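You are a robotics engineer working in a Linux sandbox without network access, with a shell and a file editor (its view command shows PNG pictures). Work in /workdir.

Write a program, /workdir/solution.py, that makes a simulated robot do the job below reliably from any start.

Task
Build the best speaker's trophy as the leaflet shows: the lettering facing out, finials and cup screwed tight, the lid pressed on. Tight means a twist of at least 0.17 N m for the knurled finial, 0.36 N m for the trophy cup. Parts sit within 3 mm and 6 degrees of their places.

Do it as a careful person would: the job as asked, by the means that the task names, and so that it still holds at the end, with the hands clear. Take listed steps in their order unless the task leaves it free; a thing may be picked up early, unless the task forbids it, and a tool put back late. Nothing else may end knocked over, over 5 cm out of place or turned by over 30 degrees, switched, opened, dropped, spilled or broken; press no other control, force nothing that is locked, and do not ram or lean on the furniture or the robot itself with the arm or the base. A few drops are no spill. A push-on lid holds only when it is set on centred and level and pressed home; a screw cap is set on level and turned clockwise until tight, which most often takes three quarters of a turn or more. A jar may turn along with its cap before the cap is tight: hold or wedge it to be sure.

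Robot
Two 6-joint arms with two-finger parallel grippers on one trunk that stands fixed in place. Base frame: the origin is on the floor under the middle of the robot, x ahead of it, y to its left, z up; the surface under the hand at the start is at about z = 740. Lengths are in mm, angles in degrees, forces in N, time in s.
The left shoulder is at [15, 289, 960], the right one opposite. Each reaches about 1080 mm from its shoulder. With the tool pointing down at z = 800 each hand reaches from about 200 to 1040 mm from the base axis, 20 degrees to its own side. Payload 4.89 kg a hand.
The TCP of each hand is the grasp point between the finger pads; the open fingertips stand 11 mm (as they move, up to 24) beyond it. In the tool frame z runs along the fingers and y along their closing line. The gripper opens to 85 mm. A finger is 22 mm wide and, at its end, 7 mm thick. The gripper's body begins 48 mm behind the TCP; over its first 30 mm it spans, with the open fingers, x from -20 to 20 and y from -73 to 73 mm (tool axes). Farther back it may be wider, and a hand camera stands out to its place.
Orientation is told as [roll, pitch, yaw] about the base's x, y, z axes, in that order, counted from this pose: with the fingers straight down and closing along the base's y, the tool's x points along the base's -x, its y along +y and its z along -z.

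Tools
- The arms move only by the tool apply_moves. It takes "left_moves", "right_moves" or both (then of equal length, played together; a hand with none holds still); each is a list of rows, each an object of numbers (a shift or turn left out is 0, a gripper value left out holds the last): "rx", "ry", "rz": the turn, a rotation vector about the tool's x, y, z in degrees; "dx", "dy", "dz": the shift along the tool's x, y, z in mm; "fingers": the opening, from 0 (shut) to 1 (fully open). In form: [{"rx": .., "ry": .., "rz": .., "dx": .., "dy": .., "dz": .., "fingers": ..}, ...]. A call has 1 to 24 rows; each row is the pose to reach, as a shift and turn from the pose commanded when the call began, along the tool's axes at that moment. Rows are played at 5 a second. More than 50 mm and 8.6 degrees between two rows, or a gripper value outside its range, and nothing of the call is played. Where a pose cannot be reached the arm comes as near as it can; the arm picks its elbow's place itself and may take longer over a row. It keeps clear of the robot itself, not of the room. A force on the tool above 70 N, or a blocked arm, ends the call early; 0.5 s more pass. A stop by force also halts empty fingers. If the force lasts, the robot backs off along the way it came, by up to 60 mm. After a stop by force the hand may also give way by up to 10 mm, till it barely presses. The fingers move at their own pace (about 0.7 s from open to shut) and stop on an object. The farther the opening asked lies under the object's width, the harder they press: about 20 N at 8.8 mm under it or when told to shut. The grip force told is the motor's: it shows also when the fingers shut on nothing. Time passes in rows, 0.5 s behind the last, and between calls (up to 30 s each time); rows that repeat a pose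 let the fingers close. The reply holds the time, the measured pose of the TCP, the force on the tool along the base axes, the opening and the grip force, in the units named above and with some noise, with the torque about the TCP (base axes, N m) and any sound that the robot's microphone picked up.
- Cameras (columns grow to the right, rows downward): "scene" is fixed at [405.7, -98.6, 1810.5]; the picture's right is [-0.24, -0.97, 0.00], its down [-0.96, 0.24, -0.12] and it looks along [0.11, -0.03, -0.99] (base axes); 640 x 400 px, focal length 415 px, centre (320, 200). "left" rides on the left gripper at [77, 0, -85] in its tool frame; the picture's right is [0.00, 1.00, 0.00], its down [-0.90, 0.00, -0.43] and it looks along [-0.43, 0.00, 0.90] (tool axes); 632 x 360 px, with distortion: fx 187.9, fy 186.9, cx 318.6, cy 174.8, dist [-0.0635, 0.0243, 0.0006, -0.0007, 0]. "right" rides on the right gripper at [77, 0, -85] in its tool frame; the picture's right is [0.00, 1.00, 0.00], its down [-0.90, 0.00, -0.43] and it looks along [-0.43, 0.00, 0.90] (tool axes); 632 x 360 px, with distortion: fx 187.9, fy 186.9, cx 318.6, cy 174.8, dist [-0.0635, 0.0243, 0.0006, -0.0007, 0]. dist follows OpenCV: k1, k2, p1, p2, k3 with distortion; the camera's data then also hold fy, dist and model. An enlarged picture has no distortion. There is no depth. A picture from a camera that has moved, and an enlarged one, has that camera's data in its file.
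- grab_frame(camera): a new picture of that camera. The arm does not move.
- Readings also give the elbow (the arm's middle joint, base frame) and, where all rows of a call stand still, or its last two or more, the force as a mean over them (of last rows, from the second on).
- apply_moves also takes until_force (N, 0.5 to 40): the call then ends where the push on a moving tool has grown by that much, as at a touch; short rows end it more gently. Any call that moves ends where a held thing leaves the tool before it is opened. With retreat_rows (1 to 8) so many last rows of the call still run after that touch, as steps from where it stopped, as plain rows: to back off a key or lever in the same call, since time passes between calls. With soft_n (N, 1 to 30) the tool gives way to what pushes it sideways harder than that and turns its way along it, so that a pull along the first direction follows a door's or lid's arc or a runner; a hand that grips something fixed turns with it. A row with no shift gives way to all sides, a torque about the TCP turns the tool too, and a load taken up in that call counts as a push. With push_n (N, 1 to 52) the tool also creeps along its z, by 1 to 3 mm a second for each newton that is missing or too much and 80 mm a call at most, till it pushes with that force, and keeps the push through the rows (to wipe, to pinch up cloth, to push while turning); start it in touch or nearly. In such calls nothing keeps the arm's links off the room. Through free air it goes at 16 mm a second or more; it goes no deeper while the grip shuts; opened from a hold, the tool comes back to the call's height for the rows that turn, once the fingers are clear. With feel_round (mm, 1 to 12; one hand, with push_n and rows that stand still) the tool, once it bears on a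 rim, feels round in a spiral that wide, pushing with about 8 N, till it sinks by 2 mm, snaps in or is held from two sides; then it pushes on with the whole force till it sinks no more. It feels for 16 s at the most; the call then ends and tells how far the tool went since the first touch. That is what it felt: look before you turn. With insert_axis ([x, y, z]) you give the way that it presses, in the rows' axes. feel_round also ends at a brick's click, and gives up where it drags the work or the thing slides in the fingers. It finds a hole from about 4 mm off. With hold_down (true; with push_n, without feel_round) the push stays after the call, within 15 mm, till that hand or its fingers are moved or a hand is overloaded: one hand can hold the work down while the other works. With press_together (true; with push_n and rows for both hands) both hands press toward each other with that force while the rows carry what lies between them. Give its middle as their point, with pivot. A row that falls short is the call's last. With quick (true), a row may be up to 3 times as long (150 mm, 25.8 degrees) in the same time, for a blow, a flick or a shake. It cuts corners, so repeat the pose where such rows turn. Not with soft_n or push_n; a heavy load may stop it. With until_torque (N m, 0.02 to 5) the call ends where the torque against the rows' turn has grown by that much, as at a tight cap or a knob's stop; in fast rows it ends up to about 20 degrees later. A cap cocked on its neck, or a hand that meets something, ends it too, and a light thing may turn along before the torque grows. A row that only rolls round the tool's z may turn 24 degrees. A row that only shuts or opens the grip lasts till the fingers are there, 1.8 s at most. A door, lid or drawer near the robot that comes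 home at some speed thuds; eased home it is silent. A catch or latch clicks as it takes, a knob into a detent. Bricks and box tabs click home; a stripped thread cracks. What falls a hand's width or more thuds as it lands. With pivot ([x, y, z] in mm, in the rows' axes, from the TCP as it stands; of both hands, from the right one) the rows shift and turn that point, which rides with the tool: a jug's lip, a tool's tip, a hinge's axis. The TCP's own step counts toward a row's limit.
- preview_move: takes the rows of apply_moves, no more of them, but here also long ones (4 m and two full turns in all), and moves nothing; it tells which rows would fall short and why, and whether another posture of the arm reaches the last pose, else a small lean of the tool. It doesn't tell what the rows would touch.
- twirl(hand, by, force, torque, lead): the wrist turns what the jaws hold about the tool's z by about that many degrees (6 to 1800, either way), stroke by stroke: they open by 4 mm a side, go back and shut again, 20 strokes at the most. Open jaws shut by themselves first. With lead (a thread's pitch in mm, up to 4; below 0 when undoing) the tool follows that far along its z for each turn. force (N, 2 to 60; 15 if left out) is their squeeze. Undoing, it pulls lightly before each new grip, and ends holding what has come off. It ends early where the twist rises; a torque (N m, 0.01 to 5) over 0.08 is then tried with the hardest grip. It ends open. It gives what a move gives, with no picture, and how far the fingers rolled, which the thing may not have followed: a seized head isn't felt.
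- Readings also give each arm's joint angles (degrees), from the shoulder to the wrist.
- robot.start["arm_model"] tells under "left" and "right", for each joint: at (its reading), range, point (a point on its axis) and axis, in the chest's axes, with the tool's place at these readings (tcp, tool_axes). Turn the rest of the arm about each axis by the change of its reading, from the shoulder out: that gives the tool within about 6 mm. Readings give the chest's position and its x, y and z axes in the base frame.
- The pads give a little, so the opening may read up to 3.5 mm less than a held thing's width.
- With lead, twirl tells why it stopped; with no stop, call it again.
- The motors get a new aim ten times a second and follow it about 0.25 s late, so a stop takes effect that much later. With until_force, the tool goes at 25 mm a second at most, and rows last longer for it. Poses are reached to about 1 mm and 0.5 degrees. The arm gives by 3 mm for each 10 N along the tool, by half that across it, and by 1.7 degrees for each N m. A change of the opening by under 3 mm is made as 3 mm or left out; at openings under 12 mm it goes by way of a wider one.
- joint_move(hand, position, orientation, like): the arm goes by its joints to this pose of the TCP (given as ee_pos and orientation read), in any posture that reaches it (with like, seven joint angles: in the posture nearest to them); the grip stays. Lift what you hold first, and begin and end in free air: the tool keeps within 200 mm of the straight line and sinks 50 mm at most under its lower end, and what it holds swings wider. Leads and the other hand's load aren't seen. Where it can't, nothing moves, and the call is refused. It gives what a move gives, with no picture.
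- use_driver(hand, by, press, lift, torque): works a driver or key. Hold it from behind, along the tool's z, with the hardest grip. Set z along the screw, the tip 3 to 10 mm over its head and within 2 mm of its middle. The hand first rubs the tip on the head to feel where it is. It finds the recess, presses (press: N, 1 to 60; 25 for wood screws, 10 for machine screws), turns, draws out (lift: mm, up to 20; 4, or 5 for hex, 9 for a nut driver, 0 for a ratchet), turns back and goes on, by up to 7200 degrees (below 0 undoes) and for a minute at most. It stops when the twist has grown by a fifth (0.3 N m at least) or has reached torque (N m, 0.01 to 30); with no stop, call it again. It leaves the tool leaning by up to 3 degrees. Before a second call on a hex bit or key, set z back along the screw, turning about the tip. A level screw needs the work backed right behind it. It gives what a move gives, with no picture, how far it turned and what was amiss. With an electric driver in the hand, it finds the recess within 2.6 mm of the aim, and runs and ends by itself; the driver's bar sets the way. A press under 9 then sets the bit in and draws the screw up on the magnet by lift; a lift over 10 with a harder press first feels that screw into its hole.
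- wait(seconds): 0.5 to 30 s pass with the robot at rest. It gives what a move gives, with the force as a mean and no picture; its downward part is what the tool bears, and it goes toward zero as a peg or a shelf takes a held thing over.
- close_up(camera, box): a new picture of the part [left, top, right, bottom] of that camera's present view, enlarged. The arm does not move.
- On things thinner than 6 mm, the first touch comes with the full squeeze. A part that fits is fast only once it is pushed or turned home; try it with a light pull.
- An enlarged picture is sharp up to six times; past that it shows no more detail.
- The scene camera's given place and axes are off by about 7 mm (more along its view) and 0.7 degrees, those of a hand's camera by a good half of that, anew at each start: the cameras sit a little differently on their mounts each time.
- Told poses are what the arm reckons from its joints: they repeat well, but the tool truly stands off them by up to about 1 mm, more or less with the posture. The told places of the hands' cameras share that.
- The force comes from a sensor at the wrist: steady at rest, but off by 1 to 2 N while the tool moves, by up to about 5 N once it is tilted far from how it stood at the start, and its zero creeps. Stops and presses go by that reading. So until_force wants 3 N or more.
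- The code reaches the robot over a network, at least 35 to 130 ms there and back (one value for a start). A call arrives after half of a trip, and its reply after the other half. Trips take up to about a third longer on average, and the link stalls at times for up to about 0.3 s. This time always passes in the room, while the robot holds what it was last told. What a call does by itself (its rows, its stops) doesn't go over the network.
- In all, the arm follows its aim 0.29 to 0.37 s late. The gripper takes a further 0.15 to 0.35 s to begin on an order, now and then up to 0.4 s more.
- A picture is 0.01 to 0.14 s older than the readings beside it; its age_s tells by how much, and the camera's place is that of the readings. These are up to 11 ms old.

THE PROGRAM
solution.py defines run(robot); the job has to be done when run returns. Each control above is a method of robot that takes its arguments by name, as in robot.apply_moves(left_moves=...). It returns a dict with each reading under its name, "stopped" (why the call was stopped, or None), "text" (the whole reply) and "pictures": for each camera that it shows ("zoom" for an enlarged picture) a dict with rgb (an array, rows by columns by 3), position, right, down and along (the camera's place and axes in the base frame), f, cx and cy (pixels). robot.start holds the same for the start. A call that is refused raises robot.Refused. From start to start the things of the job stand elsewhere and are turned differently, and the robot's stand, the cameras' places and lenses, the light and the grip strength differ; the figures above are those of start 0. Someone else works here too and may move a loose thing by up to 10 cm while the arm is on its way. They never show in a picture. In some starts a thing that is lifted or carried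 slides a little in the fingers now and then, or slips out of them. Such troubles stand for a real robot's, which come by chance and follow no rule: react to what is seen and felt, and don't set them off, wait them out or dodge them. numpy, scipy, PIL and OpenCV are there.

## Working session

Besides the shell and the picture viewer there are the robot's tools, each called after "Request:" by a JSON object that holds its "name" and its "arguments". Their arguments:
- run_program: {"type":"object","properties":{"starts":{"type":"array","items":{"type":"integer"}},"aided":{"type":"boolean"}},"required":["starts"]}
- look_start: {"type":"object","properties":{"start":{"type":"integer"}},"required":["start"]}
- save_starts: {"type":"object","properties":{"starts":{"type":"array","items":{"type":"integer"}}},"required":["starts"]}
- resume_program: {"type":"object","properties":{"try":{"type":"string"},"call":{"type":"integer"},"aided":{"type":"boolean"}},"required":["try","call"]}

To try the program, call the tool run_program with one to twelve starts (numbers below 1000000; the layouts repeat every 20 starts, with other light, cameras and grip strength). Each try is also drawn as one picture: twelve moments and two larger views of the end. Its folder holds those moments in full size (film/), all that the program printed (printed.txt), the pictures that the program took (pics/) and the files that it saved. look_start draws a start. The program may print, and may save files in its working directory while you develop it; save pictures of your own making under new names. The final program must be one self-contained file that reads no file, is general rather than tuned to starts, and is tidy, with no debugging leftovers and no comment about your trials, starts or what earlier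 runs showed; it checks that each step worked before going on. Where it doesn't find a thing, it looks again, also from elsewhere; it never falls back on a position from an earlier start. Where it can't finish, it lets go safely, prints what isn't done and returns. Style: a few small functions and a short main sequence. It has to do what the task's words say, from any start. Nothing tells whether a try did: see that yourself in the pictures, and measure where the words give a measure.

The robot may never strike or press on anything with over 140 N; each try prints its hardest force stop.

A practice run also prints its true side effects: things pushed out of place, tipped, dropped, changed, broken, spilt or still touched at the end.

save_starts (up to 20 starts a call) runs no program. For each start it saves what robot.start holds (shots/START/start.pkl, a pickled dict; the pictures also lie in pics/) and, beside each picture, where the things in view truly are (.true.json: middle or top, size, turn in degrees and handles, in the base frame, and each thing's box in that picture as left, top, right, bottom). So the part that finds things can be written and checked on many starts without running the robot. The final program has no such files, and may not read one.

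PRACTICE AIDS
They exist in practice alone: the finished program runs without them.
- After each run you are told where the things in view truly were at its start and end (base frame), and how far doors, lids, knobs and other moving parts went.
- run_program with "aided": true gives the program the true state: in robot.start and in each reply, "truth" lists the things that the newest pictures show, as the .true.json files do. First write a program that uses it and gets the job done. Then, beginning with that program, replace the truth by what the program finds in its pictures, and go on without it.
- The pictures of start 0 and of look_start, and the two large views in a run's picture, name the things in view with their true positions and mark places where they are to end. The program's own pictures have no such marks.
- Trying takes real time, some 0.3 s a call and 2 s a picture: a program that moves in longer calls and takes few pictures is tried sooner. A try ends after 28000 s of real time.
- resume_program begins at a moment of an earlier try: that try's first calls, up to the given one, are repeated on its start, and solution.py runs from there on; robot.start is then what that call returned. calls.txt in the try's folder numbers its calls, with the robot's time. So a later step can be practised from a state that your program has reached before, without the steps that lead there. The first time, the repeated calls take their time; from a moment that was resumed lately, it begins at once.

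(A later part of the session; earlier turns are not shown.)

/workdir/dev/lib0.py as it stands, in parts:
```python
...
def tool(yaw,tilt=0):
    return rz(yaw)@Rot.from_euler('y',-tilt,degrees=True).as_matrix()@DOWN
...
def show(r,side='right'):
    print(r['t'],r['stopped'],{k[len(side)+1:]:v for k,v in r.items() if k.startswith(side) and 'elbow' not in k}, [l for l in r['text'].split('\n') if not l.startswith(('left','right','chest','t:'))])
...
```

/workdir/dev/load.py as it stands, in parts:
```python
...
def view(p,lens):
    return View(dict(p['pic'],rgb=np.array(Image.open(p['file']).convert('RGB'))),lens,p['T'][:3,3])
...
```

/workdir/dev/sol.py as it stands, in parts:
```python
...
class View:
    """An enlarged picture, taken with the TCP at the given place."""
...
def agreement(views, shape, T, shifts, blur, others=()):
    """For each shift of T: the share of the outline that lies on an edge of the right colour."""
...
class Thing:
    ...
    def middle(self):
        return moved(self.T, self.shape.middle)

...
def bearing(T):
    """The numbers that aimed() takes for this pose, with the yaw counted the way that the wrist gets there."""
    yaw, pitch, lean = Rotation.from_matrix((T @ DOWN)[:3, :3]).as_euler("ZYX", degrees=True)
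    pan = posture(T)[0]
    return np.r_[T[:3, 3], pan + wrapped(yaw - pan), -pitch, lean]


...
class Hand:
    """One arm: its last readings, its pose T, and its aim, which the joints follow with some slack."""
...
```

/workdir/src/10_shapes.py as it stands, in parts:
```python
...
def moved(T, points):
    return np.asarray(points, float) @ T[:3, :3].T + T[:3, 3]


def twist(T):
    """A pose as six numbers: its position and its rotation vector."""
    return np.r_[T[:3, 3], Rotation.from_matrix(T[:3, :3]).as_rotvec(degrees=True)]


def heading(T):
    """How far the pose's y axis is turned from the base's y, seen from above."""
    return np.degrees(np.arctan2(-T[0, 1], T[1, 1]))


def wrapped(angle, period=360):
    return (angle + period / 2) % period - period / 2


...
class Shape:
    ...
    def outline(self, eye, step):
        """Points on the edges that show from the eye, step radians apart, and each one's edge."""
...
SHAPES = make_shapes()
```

```bash
cd /workdir; cat src/60_main.py; cat dev/dbg.py; cat dev/build.py
```

```text
# ---------------------------------------------------------------- the job

# A thread is tight after about so many turns; the fingers go back by `stroke`, opened to `gap`.
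Thread = namedtuple("Thread", "turns stroke gap torque")
THREADS = {"finial": Thread(6, 340, 36, 0.25), "cup": Thread(3, 180, 85, 0.5)}


def wind(hand, thread, angle, **guards):
    """Turns what stands between the fingers, stroke by stroke, until it stops; tells how far it went."""
    way, turned, height = np.sign(angle), 0, hand.T[2, 3]
    while True:
        turned += hand.turn(way * min(ROLL_LIMIT - way * hand.roll, abs(angle - turned)), 0, push_n=3, **guards)
        if hand.stopped or abs(angle - turned) < 20:
            return turned
        hand.turn(-way * thread.stroke, thread.gap, raised(hand.T, height - turned / 360 - hand.T[2, 3] + 0.7))
        if hand.stopped:
            raise Trouble(f"the open fingers met something: {hand.stopped}")


def screw(hand, thread):
    """Screws the part in the fingers down and tightens it with the hardest grip."""
    turned = 0
    for _ in range(4):
        turned += wind(hand, thread, 360 * (thread.turns + 2), until_torque=0.28 * thread.torque)
        if not hand.stopped:
            raise Trouble("the thread did not take")
        if turned > 180 * thread.turns:
            hand.read(hand.robot.twirl(hand=hand.side, by=30, force=25, torque=thread.torque, lead=1), hand.aim)
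            if "rose to the torque" in hand.told:
                return
    wind(hand, thread, -turned - 90)
    raise Trouble("the thread jammed")


def press(hand):
    """Presses the lid down, harder and harder, until it snaps home."""
    for force in (8, 16, 24, 32, 40, 50):
        hand.play([hand.aim] * 5, push_n=force)
        if "heard: snap" in hand.told:
            hand.move(raised(hand.aim, 0.3 * force), step=3)
            return
    raise Trouble("the lid did not snap home")


def check(bench, name, place):
    """Makes sure by sight that the part sits in its place, and counts it to the trophy."""
    thing = bench.look_at_place(name, place)
    if not PARTS[name].proud:
        if thing is None:
            raise Trouble(f"the {name} is not seen in its place")
        off = twist(inv(bench.trophy.T @ place) @ thing.T)
        if norm(off[:3]) > 3 or norm(off[3:5]) > 5:
            raise Trouble(f"the {name} sits askew")
    bench.trophy.shape = bench.trophy.shape.joined(SHAPES[name], place)


def recover(bench, name, place):
    """Empties the hand and looks round anew, also for a part that was left on the trophy."""
    left_behind = place is not None and not bench.holds()
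    bench.empty_hand()
    bench.survey()
    thing = bench.look_at_place(name, raised(place, PARTS[name].proud)) if left_behind else None
    if thing:
        bench.things.insert(0, thing)


def mount(bench, name, position):
    """One step of the leaflet; after any trouble it starts the step anew."""
    bench.tried = []
    for _ in range(7):
        place = None
        try:
            bench.pick(name)
            place = bench.best_place(position)
            bench.put(place)
            if name in THREADS:
                screw(bench.hand, THREADS[name])
            if name == "lid":
                press(bench.hand)
            bench.let_go()
            check(bench, name, place @ spin(-CUP_LEAD * (name == "cup")))
            return
        except (Trouble, bench.hand.robot.Refused) as trouble:
            print(f"Trying the {name} again: {trouble}.")
            recover(bench, name, place)
    raise Trouble(f"the {name} could not be mounted")


def run(robot):
    bench = Bench(Hand(robot, "right"))
    try:
        Hand(robot, "left").move(aimed((380, 470, 1100), 0))
        bench.find_base()
        bench.survey()
        while bench.todo:
            mount(bench, *bench.todo[0])
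            bench.todo.pop(0)
        print("The trophy is built.")
    except Exception as trouble:
        print(f"Stopped: {trouble}. Not done: {', '.join(name for name, _ in bench.todo)}.")
        bench.empty_hand()
    bench.hand.move(raised(bench.aloft(bench.hand.aim), 30))
import pickle, time, traceback, re, sys
np.set_printoptions(precision=2, suppress=True, linewidth=200)
LOG = open('log.txt', 'w')
PICS = []
NAMES = {'trophy base':'base','plate holder':'holder','column foot':'foot','trophy column':'column','marble shelf':'shelf','short riser':'riser','knurled finial':'finial','trophy cup':'cup','trophy lid':'lid','engraved plate':'plate','speech bubble':'bubble'}
def log(*a):
    print(*a, file=LOG, flush=True)
def draw(view, items, name):
    im = np.clip(view.rgb, 0, 255).astype(np.uint8).copy()
    for shape, T, col in items:
        for u, v in view.outline(shape, T, (), 5)[2]:
            im[int(round(v)), int(round(u))] = col
    cv2.imwrite(name, im[..., ::-1])
_fit = fit
def fit(views, shape, T, spread, others=(), axes=np.eye(4), reaches=(8, 5, 3, 2, 2)):
    R, score = _fit(views, shape, T, spread, others, axes, reaches)
    fr = sys._getframe(1); who = fr.f_code.co_name
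    if who in ('sight', 'look_in_hand', 'check'):
        name = next((n for n, s in SHAPES.items() if s is shape), 'trophy')
        T0 = fr.f_locals['thing'].T if who != 'look_in_hand' else fr.f_locals['T']
        tag = who if who != 'look_in_hand' else ('slid' if spread[2] > 1 else 'still')
        draw(views[0], [(shape, R, (255, 0, 255))], f'n{len(PICS) - 1:03d}_{tag}_{name}.jpg')
        A = axes[:3, :3].T
        log('  #', len(PICS) - 1, tag, name, '%.2f' % score, 'd', (A @ (moved(R, shape.middle) - moved(T0, shape.middle))).round(1), 'yaw %.1f' % wrapped(heading(R) - heading(T0)))
    return R, score
_read = Hand.read
def read(self, reply, aim=None):
    _read(self, reply, aim)
    extra = [l for l in reply['text'].split('\n') if not l.startswith(('left', 'right', 'chest', 't:', 'force stops')) and l.strip() and 'truth' not in l and 'stops so far' not in l]
    text = ' | '.join(extra).replace('(right hand): ', '').replace('the force on the tool changed by as much as was asked', 'TOUCH')
    text = re.sub(r'; the commanded pose [^|]*', '', text)
    log('t%.1f' % reply['t'], sys._getframe(2).f_code.co_name[:5], ' '.join('%.1f' % v for v in bearing(self.T)), 'g%.1f/%.0f' % (self.gap, reply[self.side + '_gripper_force']), 'F', ' '.join('%.1f' % v for v in reply[self.side + '_contact_force']), 'Q', ' '.join('%.2f' % v for v in reply[self.side + '_ft_torque']), 'j%.0f' % self.roll, ('!! ' + text[:500]) if text else '')
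Hand.read = read
def picture(self, box):
    reply = self.robot.close_up(camera=self.side, box=[int(side) for side in box])
    p = reply['pictures']['zoom']
    PICS.append(dict(pic={k: v for k, v in p.items() if k != 'rgb'}, n=len(PICS), T=self.T, gap=self.gap, truth=reply.get('truth'), t=reply.get('t'), mount=self.lens.mount, scale=self.lens.scale))
    pickle.dump(PICS, open('pics.pkl', 'wb'))
    return View(p, self.lens)
Hand.picture = picture
def traced(owner, name, show=lambda *a: ''):
    old = getattr(owner, name) if owner else globals()[name]
    def new(*a, **k):
        try:
            r = old(*a, **k)
        except Trouble as e:
            if name in ('pick', 'put', 'screw', 'press', 'check', 'find_base', 'stand_up'): log('  # TROUBLE in', name, e)
            raise
        log('  #', name, show(r, *a))
        return r
    setattr(owner, name, new) if owner else globals().__setitem__(name, new)
traced(Bench, 'find_base', lambda r, b: (twist(b.hand.lens.mount), round(b.hand.lens.scale, 4), twist(b.trophy.T)))
traced(Bench, 'survey', lambda r, b: ' '.join('%s(%.0f,%.0f)' % (t.name, *t.middle[:2]) + '!' * int(t.T[2, 2] < .9) for t in b.things))
traced(Bench, 'lower', lambda r, *a: '%.1f' % r)
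traced(None, 'print_contrast', lambda r, *a: '%.2f' % r)
traced(None, 'wind', lambda r, *a: '%.0f' % r)
for _n in ('pick', 'put', 'check'): traced(Bench, _n)
for _n in ('screw', 'press'): traced(None, _n)
_mount = mount
def mount(bench, name, position):
    log('=====', name, position)
    pickle.dump(dict(things=[(t.name, t.T) for t in bench.things], lens=bench.hand.lens.__dict__, table=bench.table, left=len(bench.todo)), open(f'state{12 - len(bench.todo)}.pkl', 'wb'))
    return _mount(bench, name, position)
_best_apart = best_apart
def best_apart(found, wanted):
    found = list(found); r = _best_apart(found, wanted)
    log('  # scores', ' '.join('%s%.2f' % (t.name[:3], s) + '*' * any(t is k for k in r) for s, t in sorted(found, key=lambda f: -f[0]) if s > 0.3 and (any(t is k for k in r) or not any(t.name == k.name and norm(t.middle - k.middle) < 8 for k in r))))
    return r
import glob,sys
parts=sorted(glob.glob('/workdir/src/*.py'))
src=''.join(open(f).read() for f in parts)
open('/workdir/dev/sol.py','w').write(src)
extra=''.join('\n\n'+open(f).read() for f in sys.argv[1:])
open('/workdir/solution.py','w').write(src+extra)
```

```bash
cd /workdir; cat > dev/dbg.py <<'EOF'
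import pickle, time, traceback, re, sys
np.set_printoptions(precision=2, suppress=True, linewidth=200)
LOG = open('log.txt', 'w')
PICS = []
def log(*a):
    print(*a, file=LOG, flush=True)
def draw(view, items, name):
    im = np.clip(view.rgb, 0, 255).astype(np.uint8).copy()
    for shape, T, col in items:
        for u, v in view.outline(shape, T, (), 5)[2]:
            im[int(round(v)), int(round(u))] = col
    cv2.imwrite(name, im[..., ::-1])
def shape_name(shape):
    return next((n for n, s in SHAPES.items() if s is shape), 'trophy')
def report(tag, view, shape, T0, R, score, axes):
    draw(view, [(shape, R, (255, 0, 255))], f'n{len(PICS) - 1:03d}_{tag}_{shape_name(shape)}.jpg')
    log('  #', len(PICS) - 1, tag, shape_name(shape), '%.2f' % score, 'd', (axes[:3, :3].T @ (moved(R, shape.middle) - moved(T0, shape.middle))).round(1), 'yaw %.1f' % wrapped(heading(R) - heading(T0)), 'rot %.1f' % norm(twist(inv(T0) @ R)[3:5]))
_fit = fit
def fit(views, shape, T, spread, others=(), axes=np.eye(4), reaches=(8, 5, 3, 2, 2)):
    R, score = _fit(views, shape, T, spread, others, axes, reaches)
    fr = sys._getframe(1); who = fr.f_code.co_name
    if who in ('sight', 'take', 'look_at_place'):
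        report({'look_at_place': 'check'}.get(who, who), views[0], shape, fr.f_locals['thing'].T if who == 'sight' else T, R, score, axes)
    return R, score
_slide = slide
def slide(view, shape, T, others, level):
    R = _slide(view, shape, T, others, level)
    report('still' if R is T else 'SLID', view, shape, T, R, agreement([view], shape, R, np.zeros((1, 3)), 2, others)[0], level)
    return R
_read = Hand.read
def read(self, reply, aim=None):
    _read(self, reply, aim)
    extra = [l for l in reply['text'].split('\n') if not l.startswith(('left', 'right', 'chest', 't:', 'force stops')) and l.strip() and 'truth' not in l and 'stops so far' not in l]
    text = ' | '.join(extra).replace('(right hand): ', '').replace('the force on the tool changed by as much as was asked', 'TOUCH')
    text = re.sub(r'; the commanded pose [^|]*', '', text)
    fr = sys._getframe(1)
    while fr.f_code.co_name in ('play', 'move', 'read', 'new') and fr.f_back: fr = fr.f_back
    log('t%.1f' % reply['t'], fr.f_code.co_name[:5], ' '.join('%.1f' % v for v in bearing(self.T)), 'g%.1f/%.0f' % (self.gap, reply[self.side + '_gripper_force']), 'F', ' '.join('%.1f' % v for v in reply[self.side + '_contact_force']), 'Q', ' '.join('%.2f' % v for v in reply[self.side + '_ft_torque']), 'j%.0f' % self.roll, ('!! ' + text[:500]) if text else '')
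Hand.read = read
def picture(self, box):
    reply = self.robot.close_up(camera=self.side, box=[int(side) for side in box])
    p = reply['pictures']['zoom']
    PICS.append(dict(pic={k: v for k, v in p.items() if k != 'rgb'}, n=len(PICS), T=self.T, gap=self.gap, truth=reply.get('truth'), t=reply.get('t'), mount=self.lens.mount, scale=self.lens.scale))
    pickle.dump(PICS, open('pics.pkl', 'wb'))
    return View(p, self.lens, self.T[:3, 3])
Hand.picture = picture
def traced(owner, name, show=lambda *a: '', before=None):
    old = getattr(owner, name) if owner else globals()[name]
    def new(*a, **k):
        if before: log('  #>', name, before(*a))
        try:
            r = old(*a, **k)
        except Exception as e:
            if not getattr(e, 'logged', 0): log('  # TROUBLE in', name, e if isinstance(e, Trouble) else traceback.format_exc())
            e.logged = 1
            raise
        if show: log('  #', name, show(r, *a))
        return r
    setattr(owner, name, new) if owner else globals().__setitem__(name, new)
traced(Bench, 'find_base', lambda r, b: (twist(b.hand.lens.mount), round(b.hand.lens.scale, 4), twist(b.trophy.T)))
traced(Bench, 'survey', lambda r, b: ' '.join('%s(%.0f,%.0f)' % (t.name, *t.middle[:2]) + '!' * int(t.T[2, 2] < .9) for t in b.things + b.leaflet))
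traced(Bench, 'lower', lambda r, *a: '%.1f' % r)
traced(Bench, 'roomiest', lambda r, b, o, tool, *a: 'room %.1f %s' % (r[1], None if r[0] is None else bearing(tool(r[0])).round(0)))
traced(Bench, 'set_down', lambda r, *a: twist(r.T), lambda *a: '')
traced(Bench, 'take', None, lambda b, t, g: (t.name, t.middle.round(1)))
traced(None, 'print_contrast', lambda r, *a: '%.2f' % r)
traced(None, 'wind', lambda r, *a: '%.0f' % r)
for _n in ('pick', 'put'): traced(Bench, _n)
for _n in ('screw', 'press', 'check', 'recover'): traced(None, _n)
_mount = mount
def mount(bench, name, position):
    log('=====', name, position)
    pickle.dump(dict(things=[(t.name, t.T) for t in bench.things], leaflet=[t.T for t in bench.leaflet], lens=bench.hand.lens.__dict__, table=bench.table, left=len(bench.todo)), open(f'state{12 - len(bench.todo)}.pkl', 'wb'))
    return _mount(bench, name, position)
_best_apart = best_apart
def best_apart(found, wanted):
    found = list(found); r = _best_apart(found, wanted)
    log('  # scores', ' '.join('%s%.2f' % (t.name[:3], s) + '*' * any(t is k for k in r) for s, t in sorted(found, key=lambda f: -f[0]) if s > 0.3 and (any(t is k for k in r) or not any(t.name == k.name and norm(t.middle - k.middle) < 8 for k in r))))
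    return r
EOF
python dev/build.py dev/dbg.py; cat dev/dry.py | head -60; cat dev/brief.sh; cat dev/scan.py
```

```text
import json,sol
from load import *
class Fake:
    class Refused(Exception): pass
    def __init__(s):
        s.T={'right':aimed((559,-377,1066),0),'left':aimed((550,110,1053),0)}; s.gap=85; s.yaw=0; s.t=0; s.width=0; s.turned=0; s.low=0; s.start=s.reply(); s.maxroll=0; s.stretch=0; s.leaf=99
    def reply(s,stopped=None,text=''):
        r=dict(stopped=stopped,text=text)
        for k,T in s.T.items():
            j1=posture(T)[0]
            r.update({k+'_ee_pos':T[:3,3],k+'_orientation':Rotation.from_matrix((T@DOWN)[:3,:3]).as_euler('xyz',degrees=True),k+'_finger_gap':s.gap,k+'_joint angles':[j1,0,j1-s.yaw] if k=='right' else [0,0,0]})
        return r
    def apply_moves(s,**k):
        side='right' if 'right_moves' in k else 'left'; T0=last=s.T[side]; assert len(k[side+'_moves'])<=24
        for r in k[side+'_moves']:
            T=T0@pose([r[a] for a in('dx','dy','dz')],[r[a] for a in('rx','ry','rz')]); d=twist(inv(last)@T)
            assert norm(d[:3])<50 and (norm(d[3:])<8.6 or norm(d[:5])<0.05 and abs(d[5])<=24),d
            if side=='right':
                dy=wrapped(heading(T)-heading(last)); s.yaw+=dy
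                s.stretch=max(s.stretch,norm(posture(T)[1][0]-SHOULDER))
                if b.leaflet and T[0,3]>600:
                    pl=SHAPES['leaflet'].planes[0]; pts=moved(inv(b.leaflet[0].T)@T,gripper(50)[1].points)
                    s.leaf=min(s.leaf,(pts@pl[:,:3].T+pl[:,3]).max(1).min())
                if 'fingers' in r: s.gap=max(r['fingers']*85,s.width)
                if 'until_torque' in k:
                    s.turned-=dy
                    if s.turned>s.need: s.T[side]=T; s.turned=0; return s.reply('torque')
            last=s.T[side]=T; s.t+=.2; s.maxroll=max(s.maxroll,abs(s.reply()['right_joint angles'][-1]))
        s.t+=.8
        return s.reply(text='heard: snap')
    def twirl(s,**k): return s.reply(text='rose to the torque')
def layout(n):
    th={}; lf=[]
    for c in ('scene','left','right'):
        for t in json.load(open(f'../shots/{n}/pics/000_{c}.true.json'))['things']:
            if t['name'] in NAMES: th[t['name'],tuple(t['centre'])]=Thing(NAMES[t['name']],pose(t['centre'][:2]+[t['foot_top_z'][0]],(0,0,t['yaw'])))
            elif t['name']=='leaflet': lf=[Thing('leaflet',pose(t['centre'][:2]+[740],(0,0,t['yaw']))@pose((0,-89,0)))]
    return list(th.values()),lf
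Bench.sight=lambda *a:True; Bench.has_slid=lambda *a:False; Hand.look=lambda *a:None
def rf(s,th): s.look_from(th,wrapped(heading(th.T)+90,180))
Bench.read_face=rf
sol.fit=lambda v,shape,T,*a,**k:(T,1)
ro=Bench.roomiest
def r(s,*a):
    o=ro(s,*a); global row; who=sys._getframe(1).f_code.co_name
    row+={'best_grip':' ','best_place':'/','pick':'~','set_down':'_'}[who]+('%s'%a[3].name[:3] if who=='best_grip' else '')+'%.0f'%o[1]
    if who=='pick' and o[0] is not None: row+='(%.0f)'%bearing(a[3].T@o[0])[4]
    return o
Bench.roomiest=r
if __name__=='__main__':
  for n in map(int,sys.argv[1:]):
    R=Fake(); b=Bench(Hand(R,'right')); b.things,b.leaflet=layout(n); b.trophy=[t for t in b.things if t.name=='base'][0]; row=''; t0=time.time()
    for name,pos in LEAFLET:
        if not any(t.name==name for t in b.things): row+=' MISSING '+name; continue
        R.width=PARTS[name].width; R.need=2149 if name=='finial' else 1079
        mount(b,name,pos)
    print(n,row.replace('15','*'),'t%.0f j%.0f d%.0f leaf%.0f cpu%.0f'%(R.t,R.maxroll,R.stretch,R.leaf,time.time()-t0),flush=True)
#!/bin/bash
# brief log: notes and events only
grep -E '#|=====|mount|!!|TROUBLE' $1/log.txt | sed -E 's/\.jpg score//; s/ at \[[^]]*\]//; s/Step\(name=//; s/, place.*//; s/ +/ /g; s/delta //' | cut -c1-${2:-170}
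"""True disturbances in runs: things that moved without the hand, slides in the hand."""
from load import *
W={'plate':4,'bubble':8,'foot':40,'column':30,'shelf':52,'finial':25,'riser':34,'cup':53,'lid':21}
for d in sys.argv[1:]:
    P=pickle.load(open(d+'/pics.pkl','rb')); out=[]; seen=[]; held=None
    for p in P:
        if not p['truth']: continue
        th=[(NAMES[t['name']],np.array(t['centre']),t) for t in p['truth'] if t['name'] in NAMES]
        h=[(n,c,t) for n,c,t in th if n in W and abs(p['gap']-W[n])<4 and norm(c-p['T'][:3,3])<60]
        if h:
            n,c,t=h[0]; v=moved(inv(p['T']),c)
            if held and held[0]==n and (norm(v-held[1])>2.2 or abs(t['tilt']-held[2])>2): out.append('%d:%s slid %s t%d'%(p['n'],n,(v-held[1]).round(),t['tilt']))
            held=(n,v,t['tilt'])
        else: held=None
        for n,c,t in th:
            if c[2]<(790 if n!='base' else 900) and not(h and t is h[0][2]) and (n=='base' or t['foot_top_z'][0]<746):
                ds=[norm(c-k) for m,k in seen if m==n]
                if not ds or min(ds)>6:
                    if p['n']>11: out.append('%d:%s now %s t%d'%(p['n'],n,c.round(),t['tilt']))
                    seen.append((n,c))
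    print(d[-7:],'; '.join(out)[:400])
```

Request:
{"name": "run_program", "arguments": {"starts": [66,73,80], "aided": true}}

```text
start 66: the program ran to its end; ended at 894 s after 329 calls; force stops 0; side effects: none; picture: runs/015_start66/film.png
truly, at the start (base frame, mm): trophy base middle [558.0, -92.0, 806.0], turned -89.0 degrees; engraved plate middle [679.0, -116.0, 761.0], turned -84.0 degrees; speech bubble middle [688.0, -197.0, 771.0], turned -84.0 degrees; column foot middle [446.0, -285.0, 745.0], turned 122.0 degrees; trophy column middle [590.0, -237.0, 774.0], turned 125.0 degrees; column foot middle [472.0, 177.0, 745.0], turned -123.0 degrees; trophy column middle [593.0, 78.0, 774.0], turned 179.0 degrees; marble shelf middle [725.0, 199.0, 762.0], turned -161.0 degrees; short riser middle [528.0, 34.0, 751.0], turned 3.0 degrees; knurled finial middle [309.0, -227.0, 753.0], turned 125.0 degrees; knurled finial middle [523.0, -379.0, 753.0], turned -108.0 degrees; trophy cup middle [617.0, -348.0, 769.0], turned -179.0 degrees; trophy lid middle [422.0, -149.0, 769.0], turned 104.0 degrees; plate holder middle [682.0, -147.0, 748.0], turned -84.0 degrees; leaflet middle [829.0, -161.0, 873.0], turned -89.0 degrees
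truly, at the end (base frame, mm): trophy base middle [558.0, -92.0, 806.0], turned -89.0 degrees; engraved plate middle [525.0, -92.0, 788.0], turned -89.0 degrees; speech bubble middle [570.0, -91.0, 783.0], turned -89.0 degrees; column foot middle [568.0, -36.0, 773.0], turned -175.0 degrees; trophy column middle [571.0, -146.0, 812.0], turned -157.0 degrees; column foot middle [571.0, -146.0, 773.0], turned 136.0 degrees; trophy column middle [568.0, -36.0, 812.0], turned -161.0 degrees; marble shelf middle [570.0, -91.0, 868.0], turned -89.0 degrees; short riser middle [570.0, -90.0, 869.0], turned -41.0 degrees; knurled finial middle [568.0, -36.0, 871.0], turned 133.0 degrees; knurled finial middle [571.0, -146.0, 871.0], turned -92.0 degrees; trophy cup middle [570.0, -91.0, 909.0], turned -94.0 degrees; trophy lid middle [570.0, -91.0, 960.0], turned 94.0 degrees
Trying the shelf again: the shelf is not where it was.
The trophy is built.

start 73: the program ran to its end; ended at 520 s after 176 calls; force stops 0; side effects: none; picture: runs/015_start73/film.png
truly, at the start (base frame, mm): trophy base middle [562.0, -127.0, 806.0], turned 90.0 degrees; engraved plate middle [697.0, -82.0, 761.0], turned -86.0 degrees; speech bubble middle [703.0, -163.0, 771.0], turned -86.0 degrees; column foot middle [521.0, -262.0, 745.0], turned -93.0 degrees; trophy column middle [415.0, -114.0, 774.0], turned 161.0 degrees; column foot middle [543.0, 98.0, 745.0], turned -151.0 degrees; trophy column middle [498.0, 200.0, 774.0], turned 148.0 degrees; marble shelf middle [702.0, 97.0, 762.0], turned -106.0 degrees; short riser middle [504.0, -373.0, 751.0], turned -135.0 degrees; knurled finial middle [470.0, -274.0, 753.0], turned 176.0 degrees; knurled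 finial middle [473.0, -89.0, 753.0], turned -73.0 degrees; trophy cup middle [597.0, -393.0, 769.0], turned -159.0 degrees; trophy lid middle [667.0, -300.0, 769.0], turned 155.0 degrees; plate holder middle [699.0, -113.0, 748.0], turned -86.0 degrees; leaflet middle [871.0, -110.0, 873.0], turned -93.0 degrees
truly, at the end (base frame, mm): trophy base middle [562.0, -127.0, 806.0], turned 90.0 degrees; engraved plate middle [410.0, 40.0, 757.0], turned -150.0 degrees; speech bubble middle [703.0, -163.0, 771.0], turned -86.0 degrees; column foot middle [521.0, -262.0, 745.0], turned -93.0 degrees; trophy column middle [415.0, -114.0, 774.0], turned 161.0 degrees; column foot middle [543.0, 98.0, 745.0], turned -151.0 degrees; trophy column middle [498.0, 200.0, 774.0], turned 148.0 degrees; marble shelf middle [702.0, 97.0, 762.0], turned -106.0 degrees; short riser middle [504.0, -373.0, 751.0], turned -135.0 degrees; knurled finial middle [470.0, -274.0, 753.0], turned 176.0 degrees; knurled finial middle [473.0, -89.0, 753.0], turned -73.0 degrees; trophy cup middle [597.0, -393.0, 769.0], turned -159.0 degrees; trophy lid middle [667.0, -300.0, 769.0], turned 155.0 degrees
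Trying the plate again: the plate did not go into its place.
Trying the plate again: no plate was found.
Trying the plate again: no plate was found.
Trying the plate again: no plate was found.
Trying the plate again: no plate was found.
Trying the plate again: no plate was found.
Trying the plate again: no plate was found.
Stopped: the plate could not be mounted. Not done: plate, bubble, foot, foot, column, column, shelf, finial, finial, riser, cup, lid.

start 80: the program ran to its end; ended at 511 s after 174 calls; force stops 0; side effects: none; picture: runs/015_start80/film.png
truly, at the start (base frame, mm): trophy base middle [630.0, -146.0, 806.0], turned -80.0 degrees; engraved plate middle [754.0, -150.0, 761.0], turned -85.0 degrees; speech bubble middle [761.0, -232.0, 771.0], turned -85.0 degrees; column foot middle [454.0, -45.0, 745.0], turned 59.0 degrees; trophy column middle [458.0, 41.0, 774.0], turned 145.0 degrees; column foot middle [471.0, -154.0, 745.0], turned 67.0 degrees; trophy column middle [591.0, 126.0, 774.0], turned 146.0 degrees; marble shelf middle [721.0, 67.0, 762.0], turned 122.0 degrees; short riser middle [650.0, -294.0, 751.0], turned -70.0 degrees; knurled finial middle [678.0, -384.0, 753.0], turned -76.0 degrees; knurled finial middle [499.0, -414.0, 753.0], turned 44.0 degrees; trophy cup middle [624.0, -507.0, 769.0], turned -18.0 degrees; trophy lid middle [562.0, -312.0, 769.0], turned 46.0 degrees; plate holder middle [757.0, -182.0, 748.0], turned -85.0 degrees
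truly, at the end (base frame, mm): trophy base middle [630.0, -146.0, 806.0], turned -80.0 degrees; engraved plate middle [409.0, -261.0, 757.0], turned 179.0 degrees; speech bubble middle [761.0, -232.0, 771.0], turned -85.0 degrees; column foot middle [454.0, -45.0, 745.0], turned 59.0 degrees; trophy column middle [458.0, 41.0, 774.0], turned 145.0 degrees; column foot middle [471.0, -154.0, 745.0], turned 67.0 degrees; trophy column middle [591.0, 126.0, 774.0], turned 146.0 degrees; marble shelf middle [721.0, 67.0, 762.0], turned 122.0 degrees; short riser middle [650.0, -294.0, 751.0], turned -70.0 degrees; knurled finial middle [678.0, -384.0, 753.0], turned -76.0 degrees; knurled finial middle [499.0, -414.0, 753.0], turned 44.0 degrees; trophy cup middle [624.0, -507.0, 769.0], turned -18.0 degrees; trophy lid middle [562.0, -312.0, 769.0], turned 46.0 degrees
Trying the plate again: the plate did not go into its place.
Trying the plate again: no plate was found.
Trying the plate again: no plate was found.
Trying the plate again: no plate was found.
Trying the plate again: no plate was found.
Trying the plate again: no plate was found.
Trying the plate again: no plate was found.
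Stopped: the plate could not be mounted. Not done: plate, bubble, foot, foot, column, column, shelf, finial, finial, riser, cup, lid.
```

```bash
cd /workdir; sed -n 1,75p runs/015_start73/log.txt | cut -c1-210
```

```text
t0.0 __ini 561.2 -515.7 1035.3 0.0 -0.0 0.0 g85.3/0 F 0.0 0.0 0.0 Q 0.00 0.00 0.00 j-26 
t0.0 __ini 554.1 82.7 1044.1 0.0 -0.0 -0.1 g85.3/0 F 0.0 0.0 0.0 Q 0.00 0.00 0.00 j21 
t3.4 run 379.7 470.1 1100.1 0.0 -0.0 -0.1 g85.3/0 F 0.3 -0.6 0.1 Q 0.08 0.02 0.00 j-33 
t6.8 trave 464.9 -120.2 1200.0 -0.1 5.0 0.2 g85.3/0 F -0.4 -0.4 0.7 Q 0.05 -0.02 -0.01 j22 
  # scores bas0.68*
t15.7 trave 568.1 -85.5 948.9 -110.1 -0.0 -0.1 g85.3/0 F -0.3 -0.2 0.5 Q 0.02 -0.04 0.00 j131 
t19.0 trave 573.0 -149.0 950.4 -54.8 -24.9 0.3 g85.3/0 F 0.3 -0.3 0.2 Q 0.02 0.02 0.01 j58 
t22.4 trave 435.3 -122.5 953.2 -0.1 20.2 -0.2 g85.3/0 F -1.0 -0.3 0.7 Q 0.07 -0.07 -0.01 j26 
t25.3 trave 600.0 -122.9 947.1 0.1 -29.8 0.0 g85.3/0 F 0.9 -0.5 -0.1 Q 0.05 0.09 0.00 j12 
t29.2 trave 510.0 -218.5 963.5 64.8 15.2 -0.1 g85.3/0 F -0.5 0.5 0.5 Q -0.07 -0.03 -0.05 j-62 
t32.7 trave 580.1 -152.8 948.9 130.1 -0.0 0.3 g85.3/0 F -0.2 0.0 0.5 Q -0.01 -0.04 0.00 j-116 
  # find_base (array([-1.  ,  2.44,  4.65, -0.54, -0.33, -0.22]), np.float64(0.9992), array([ 562.94, -127.12,  740.25,    0.  ,   -0.  ,   90.54]))
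t39.5 trave 465.0 -119.7 1199.5 0.2 5.0 0.0 g85.3/0 F -0.1 -0.1 0.1 Q 0.01 -0.01 -0.01 j22 
t41.9 trave 433.5 -339.7 1170.8 -0.2 -20.1 -0.0 g85.3/0 F 1.0 0.1 0.1 Q -0.03 0.12 0.03 j-6 
t44.0 trave 577.4 -339.7 1155.6 -0.3 -4.9 -0.2 g85.3/0 F 0.5 -0.3 0.2 Q 0.03 0.08 -0.01 j-5 
t47.3 trave 577.0 50.4 1155.0 -0.3 -4.9 -0.2 g85.3/0 F 0.1 0.1 0.3 Q -0.02 0.01 0.00 j31 
t49.3 trave 433.7 50.4 1171.2 0.1 -20.0 0.1 g85.3/0 F 1.4 0.1 0.2 Q -0.02 0.16 0.03 j32 
t51.4 trave 409.9 -99.7 1158.9 -0.1 -35.0 -0.0 g85.3/0 F 1.3 -0.1 -0.3 Q 0.01 0.14 0.03 j17 
  # scores foo0.97* col0.93* foo0.92* fin0.87* she0.84* cup0.76* fin0.75* lid0.73* bas0.66* hol0.65* ris0.54 col0.51* ris0.50* fin0.31 fin0.30
  # survey base(563,-127) foot(544,97) column(416,-115) foot(522,-263) finial(474,-88) shelf(703,97) cup(599,-394) finial(472,-275) lid(668,-300) holder(700,-114) column(499,200) riser(506,-373) plate(698,-82) 
===== plate (0, -33, 31)
t84.2 trave 599.8 -89.8 937.4 4.4 15.0 -0.2 g85.3/0 F -1.1 0.0 1.0 Q 0.00 -0.10 -0.02 j16 
  # 13 sight plate 0.86 d [ 0.5  0.2 -0. ] yaw 0.1 rot 0.0
  # print_contrast 0.52
  # roomiest room 2.5 [698. -82. 783.  95.  -0.  -0.]
  #> take ('plate', array([698. , -81.7, 761.3]))
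t91.3 trave 698.4 -81.5 828.1 94.4 0.2 0.1 g26.0/0 F -0.2 0.1 0.9 Q -0.01 -0.02 0.01 j-77 
  # 14 sight plate 0.94 d [-0.1 -0.3 -0. ] yaw -0.1 rot 0.0
t95.0 take 698.3 -82.2 782.9 94.4 0.2 0.1 g26.0/0 F 0.0 -0.4 0.6 Q 0.06 0.02 0.00 j-77 
t96.5 open_ 698.3 -82.2 783.0 94.4 0.2 0.1 g4.1/28 F 0.0 0.0 0.9 Q 0.02 0.01 0.00 j-77 
  # 15 take plate 0.81 d [ 0.   0.1 -0. ] yaw 0.4 rot 0.0
t98.3 take 698.5 -82.1 802.9 94.4 0.2 0.1 g4.1/28 F 0.0 0.3 -0.1 Q -0.06 0.00 -0.02 j-77 
  # pick 
  # roomiest room 7.1 [ 596. -127.  810.  -90.    0.    0.]
t104.1 trave 627.8 -112.8 948.9 -32.6 0.3 -0.1 g4.1/28 F 0.0 0.4 0.2 Q -0.05 0.01 -0.01 j49 
t107.1 trave 596.3 -126.7 949.0 -90.0 0.2 0.0 g4.1/28 F 0.4 0.0 0.8 Q 0.01 0.07 -0.01 j106 
  # 16 sight base 0.89 d [-0.2  0.1 -0. ] yaw 0.0 rot 0.0
  # 17 still plate 0.81 d [0. 0. 0.] yaw 0.0 rot 0.0
t109.3 trave 596.3 -126.7 948.9 -90.0 0.2 0.0 g4.1/28 F 0.6 0.0 0.7 Q 0.01 0.09 0.00 j106 
t112.5 put 595.6 -126.5 829.0 -90.0 0.2 0.0 g4.1/27 F 0.1 0.1 -0.2 Q -0.02 0.03 0.00 j106 
t116.4 lower 595.8 -126.5 812.9 -90.0 0.3 0.1 g4.1/28 F 0.3 -0.1 1.0 Q 0.03 -0.01 0.03 j106 !! stopped in row 17 TOUCH
t117.8 lower 595.8 -126.5 812.8 -90.0 0.3 0.1 g4.1/28 F 0.5 -0.1 1.0 Q 0.01 0.02 0.02 j106 !! stopped in row 4 TOUCH
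  # lower 2.8
t119.8 put 595.8 -126.4 829.1 -90.0 0.2 0.0 g4.1/28 F 0.0 0.0 -0.4 Q -0.01 0.00 -0.02 j106 
t121.5 trave 595.8 -126.5 949.2 -90.0 0.2 0.0 g4.1/28 F -0.2 -0.2 -0.2 Q 0.03 -0.02 -0.01 j106 
  # 18 sight base 0.90 d [-0.1  0.1 -0. ] yaw -0.0 rot 0.0
  # 19 still plate 0.78 d [0. 0. 0.] yaw 0.0 rot 0.0
t124.0 trave 596.0 -125.6 949.1 -90.0 0.2 0.0 g4.1/28 F 0.3 -0.3 0.2 Q 0.05 0.05 -0.01 j106 
t127.1 put 595.9 -125.3 829.2 -90.0 0.2 0.0 g4.1/27 F 0.0 -0.2 0.5 Q 0.02 0.01 0.01 j106 
t129.6 lower 595.9 -125.7 820.1 -90.0 0.2 0.0 g4.1/28 F -0.3 -0.3 1.0 Q 0.03 0.02 0.02 j106 !! stopped in row 10 TOUCH
t131.2 lower 595.8 -125.7 819.6 -90.0 0.2 0.0 g4.1/28 F -0.1 -0.1 0.4 Q 0.03 -0.02 0.02 j106 !! stopped in row 5 TOUCH
  # lower 9.6
t132.8 put 595.9 -125.8 829.8 -90.0 0.2 0.0 g4.1/28 F 0.2 -0.1 -0.2 Q 0.01 0.02 -0.02 j106 
t134.7 trave 595.9 -126.6 949.4 -90.0 0.2 0.0 g4.1/28 F 0.0 0.3 -0.1 Q -0.05 0.00 -0.02 j106 
  # 20 sight base 0.90 d [-0.1 -0.2 -0. ] yaw 0.0 rot 0.0
  # 21 still plate 0.78 d [0. 0. 0.] yaw 0.0 rot 0.0
t137.2 trave 595.7 -127.5 949.3 -90.0 0.2 0.0 g4.1/28 F 0.4 0.1 -0.1 Q -0.02 0.06 -0.01 j106 
t140.3 put 595.9 -127.4 830.0 -90.0 0.2 0.0 g4.1/28 F 0.1 0.0 0.4 Q 0.00 0.02 0.00 j106 
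t142.8 lower 596.0 -127.2 820.6 -90.0 0.2 0.0 g4.1/28 F 0.0 0.5 0.8 Q -0.02 -0.03 0.02 j106 !! stopped in row 9 TOUCH
t144.2 lower 595.9 -127.2 820.5 -90.0 0.2 0.0 g4.1/28 F -0.1 0.8 0.8 Q 0.02 -0.06 0.02 j106 !! stopped in row 4 TOUCH
  # lower 10.5
t145.8 put 596.1 -128.2 830.1 -90.0 0.2 0.0 g4.1/28 F 0.7 0.3 -0.3 Q -0.05 0.10 -0.02 j106 
t147.7 trave 596.1 -126.4 949.5 -90.0 0.2 0.0 g4.1/28 F 0.0 -0.2 -0.3 Q 0.02 0.01 -0.01 j106 
  # 22 sight base 0.89 d [ 0.3  0.1 -0. ] yaw 0.0 rot 0.0
  # 23 still plate 0.78 d [0. 0. 0.] yaw 0.0 rot 0.0
t150.1 trave 595.9 -124.5 949.2 -90.0 0.2 0.0 g4.1/28 F 0.1 -0.3 -0.3 Q 0.04 0.00 -0.01 j106 
t153.3 put 595.8 -124.3 829.1 -90.0 0.2 0.0 g4.1/28 F 0.0 -0.2 0.3 Q 0.04 -0.01 0.01 j106 
t155.3 lower 596.2 -124.7 821.1 -90.0 0.2 0.0 g4.1/28 F 0.1 -0.7 0.9 Q 0.01 0.02 0.01 j106 !! stopped in row 7 TOUCH
t156.9 lower 596.2 -124.9 821.0 -90.0 0.2 0.0 g4.1/28 F 0.2 -0.2 0.7 Q -0.02 0.00 0.01 j106 !! stopped in row 5 TOUCH
  # lower 11.0
t158.4 put 596.1 -124.0 829.3 -90.0 0.2 0.0 g4.1/27 F 0.1 -0.3 -0.2 Q 0.05 0.03 -0.02 j106 
t160.4 trave 596.0 -126.0 949.8 -90.0 0.2 0.0 g4.1/28 F -0.1 -0.1 -0.5 Q 0.02 0.00 -0.02 j106 
  # 24 sight base 0.90 d [-0.3 -0.  -0. ] yaw 0.0 rot 0.0
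  # 25 still plate 0.78 d [0. 0. 0.] yaw 0.0 rot 0.0
t162.8 trave 595.7 -128.6 949.7 -90.0 0.2 0.0 g4.1/29 F -0.4 0.0 0.0 Q 0.00 -0.04 -0.02 j106 
```

```bash
cd /workdir; grep -E '=====|# lower|TROUBLE|check|SLID|wind' runs/015_start66/log.txt | cut -c1-150; echo; grep -E '=====|# lower|TROUBLE' runs/015_start80/log.txt | head -12; sed -n '/===== plate/,/# lower/p' runs/015_start80/log.txt | cut -c1-170; for d in runs/012_start3{2,5,6}; do sed -n '/===== plate/,/===== bub/p' $d/log.txt | grep -E 'lower|open' | cut -c1-150; done
```

```text
===== plate (0, -33, 31)
  # lower -0.0
  # 19 check plate 0.85 d [-0.1  0.2 -0.7] yaw -0.7 rot 0.6
  # check 
===== bubble (0, 12, 16)
  # lower -0.3
  # 26 check bubble 0.92 d [-0.2  0.6 -0.7] yaw 1.1 rot 0.0
  # check 
===== foot (-55, 12, 28)
  # lower 0.2
  # 32 check foot 0.92 d [-0.3  0.3 -0.3] yaw -0.2 rot 0.0
  # check 
===== foot (55, 12, 28)
  # lower -0.1
  # 38 check foot 0.94 d [-0.4  0.4 -0.3] yaw 0.0 rot 0.1
  # check 
===== column (-55, 12, 38)
  # lower -0.1
  # 44 check column 0.98 d [-0.2 -0.1 -0. ] yaw 0.3 rot 0.1
  # check 
===== column (55, 12, 38)
  # lower -0.1
  # 50 check column 0.99 d [-0.1 -0.2  0.2] yaw 0.3 rot 0.0
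  # check 
===== shelf (0, 12, 106)
  # TROUBLE in take the shelf is not where it was
  # lower -0.1
  # lower 0.3
  # 66 check shelf 0.86 d [-0.3 -0.2 -0.3] yaw -0.2 rot 0.2
  # check 
===== finial (-55, 12, 118)
  # lower 6.9
  # lower 0.4
  # wind 1235
  # wind 877
  # 74 check finial 1.00 d [ 0.6 -0.1 -1. ] yaw -0.1 rot 0.3
  # check 
===== finial (55, 12, 118)
  # lower 0.1
  # wind 2145
  # wind 1
  # 80 check finial 1.00 d [ 0.5 -0.1 -1.4] yaw 0.1 rot 0.1
  # check 
===== riser (0, 12, 118)
  # lower -0.2
  # 86 check riser 0.89 d [-0.3 -0.2  0.1] yaw -0.0 rot 0.5
  # check 
===== cup (0, 12, 140)
  # lower -0.0
  # wind 1079
  # 92 check cup 0.75 d [ 0.   0.4 -0.7] yaw -5.1 rot 0.1
  # check 
===== lid (0, 12, 191.5)
  # lower -2.7
  # 98 check lid 0.71 d [ 0.1  0.4 -0.4] yaw 0.1 rot 0.0
  # check 

===== plate (0, -33, 31)
  # lower 7.8
  # lower 7.9
  # lower 7.6
  # lower 9.0
  # lower 8.6
  # TROUBLE in put the plate did not go into its place
  # lower 0.3
  # TROUBLE in pick no plate was found
  # TROUBLE in pick no plate was found
  # TROUBLE in pick no plate was found
  # TROUBLE in pick no plate was found
===== plate (0, -33, 31)
t82.9 trave 656.0 -159.2 937.1 4.9 15.0 0.0 g85.3/0 F -1.6 -0.3 -0.6 Q 0.06 -0.24 0.04 j7 
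  # 13 sight plate 0.88 d [ 0.4  0.1 -0. ] yaw -0.2 rot 0.0
  # print_contrast 0.60
  # roomiest room 2.5 [ 754. -150.  783.   95.    0.   -0.]
  #> take ('plate', array([ 754.3, -150.2,  761.1]))
t90.0 trave 754.0 -149.9 827.7 94.8 -0.1 0.1 g26.5/0 F -0.1 -0.1 0.5 Q 0.05 -0.02 0.02 j-84 
  # 14 sight plate 0.94 d [ 0.1 -0.1  0. ] yaw 0.1 rot 0.0
t93.6 take 755.0 -149.7 782.1 94.8 -0.1 0.1 g26.5/0 F -0.1 0.2 -0.5 Q -0.05 -0.02 0.03 j-84 
t95.3 open_ 754.9 -149.7 782.0 94.8 -0.1 0.1 g3.9/29 F -0.4 0.2 0.0 Q -0.04 -0.04 0.03 j-84 
  # 15 take plate 0.84 d [-0.7  0.1 -0. ] yaw 0.5 rot 0.0
t97.1 take 754.9 -149.8 802.5 94.8 -0.1 0.1 g3.9/29 F 0.1 0.3 -1.6 Q -0.04 0.00 0.00 j-84 
  # pick 
  # roomiest room 6.4 [ 599. -151.  809.   99.   -0.    0.]
t99.9 trave 598.6 -151.3 948.0 99.3 -0.2 0.3 g3.9/29 F 0.0 0.8 -0.6 Q -0.10 0.01 0.02 j-86 
  # 16 sight base 0.90 d [ 0.4 -0.2  0. ] yaw -0.0 rot 0.0
  # 17 still plate 0.74 d [0. 0. 0.] yaw 0.0 rot 0.0
t102.3 trave 598.7 -151.3 948.0 99.3 -0.2 0.3 g3.9/29 F 0.1 1.0 -0.4 Q -0.13 0.02 0.02 j-86 
t105.4 put 599.2 -151.4 828.4 99.3 -0.2 0.3 g3.9/29 F 0.0 0.1 0.6 Q 0.00 0.01 0.00 j-86 
t108.4 lower 598.3 -151.4 816.8 99.3 -0.2 0.4 g3.9/29 F -1.9 0.1 0.6 Q 0.02 -0.07 0.07 j-86 !! stopped in row 12 TOUCH
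t109.8 lower 598.3 -151.4 816.8 99.3 -0.2 0.4 g3.9/29 F -1.1 0.0 0.7 Q 0.03 0.06 0.06 j-86 !! stopped in row 4 TOUCH
  # lower 7.8
t92.6 open_ 662.2 -63.7 782.7 63.9 -0.1 0.3 g4.0/41 F 0.1 0.6 0.9 Q -0.09 0.01 0.01 j-44 
  # lower 0.5
t106.7 open_ 493.8 -88.0 810.2 90.5 -0.0 0.1 g18.0/0 F 0.3 0.4 1.0 Q -0.08 0.06 -0.01 j-67 
t93.4 open_ 709.9 -42.2 782.3 -80.8 -0.2 0.1 g4.1/37 F 0.0 0.1 0.6 Q -0.01 0.00 0.01 j101 
  # lower -0.0
t107.9 open_ 533.4 -90.5 809.9 -93.3 0.2 -0.2 g18.1/0 F -0.4 0.5 0.3 Q -0.05 -0.06 0.00 j115 
t91.0 open_ 689.6 -31.9 783.5 87.9 -0.0 0.1 g3.9/24 F 0.6 0.1 0.0 Q -0.03 0.09 0.00 j-67 
t119.9 lower 557.5 -87.5 809.6 90.2 0.6 -0.3 g3.9/24 F 6.6 10.5 6.6 Q 0.08 -0.11 0.04 j-70 !! the right tool went since the first touch: [-2.3, -3.2, 
  # lower -0.7
t121.8 open_ 557.5 -87.4 809.6 90.3 0.6 -0.3 g17.9/0 F 0.5 0.1 -0.1 Q -0.02 0.07 -0.01 j-70 
```

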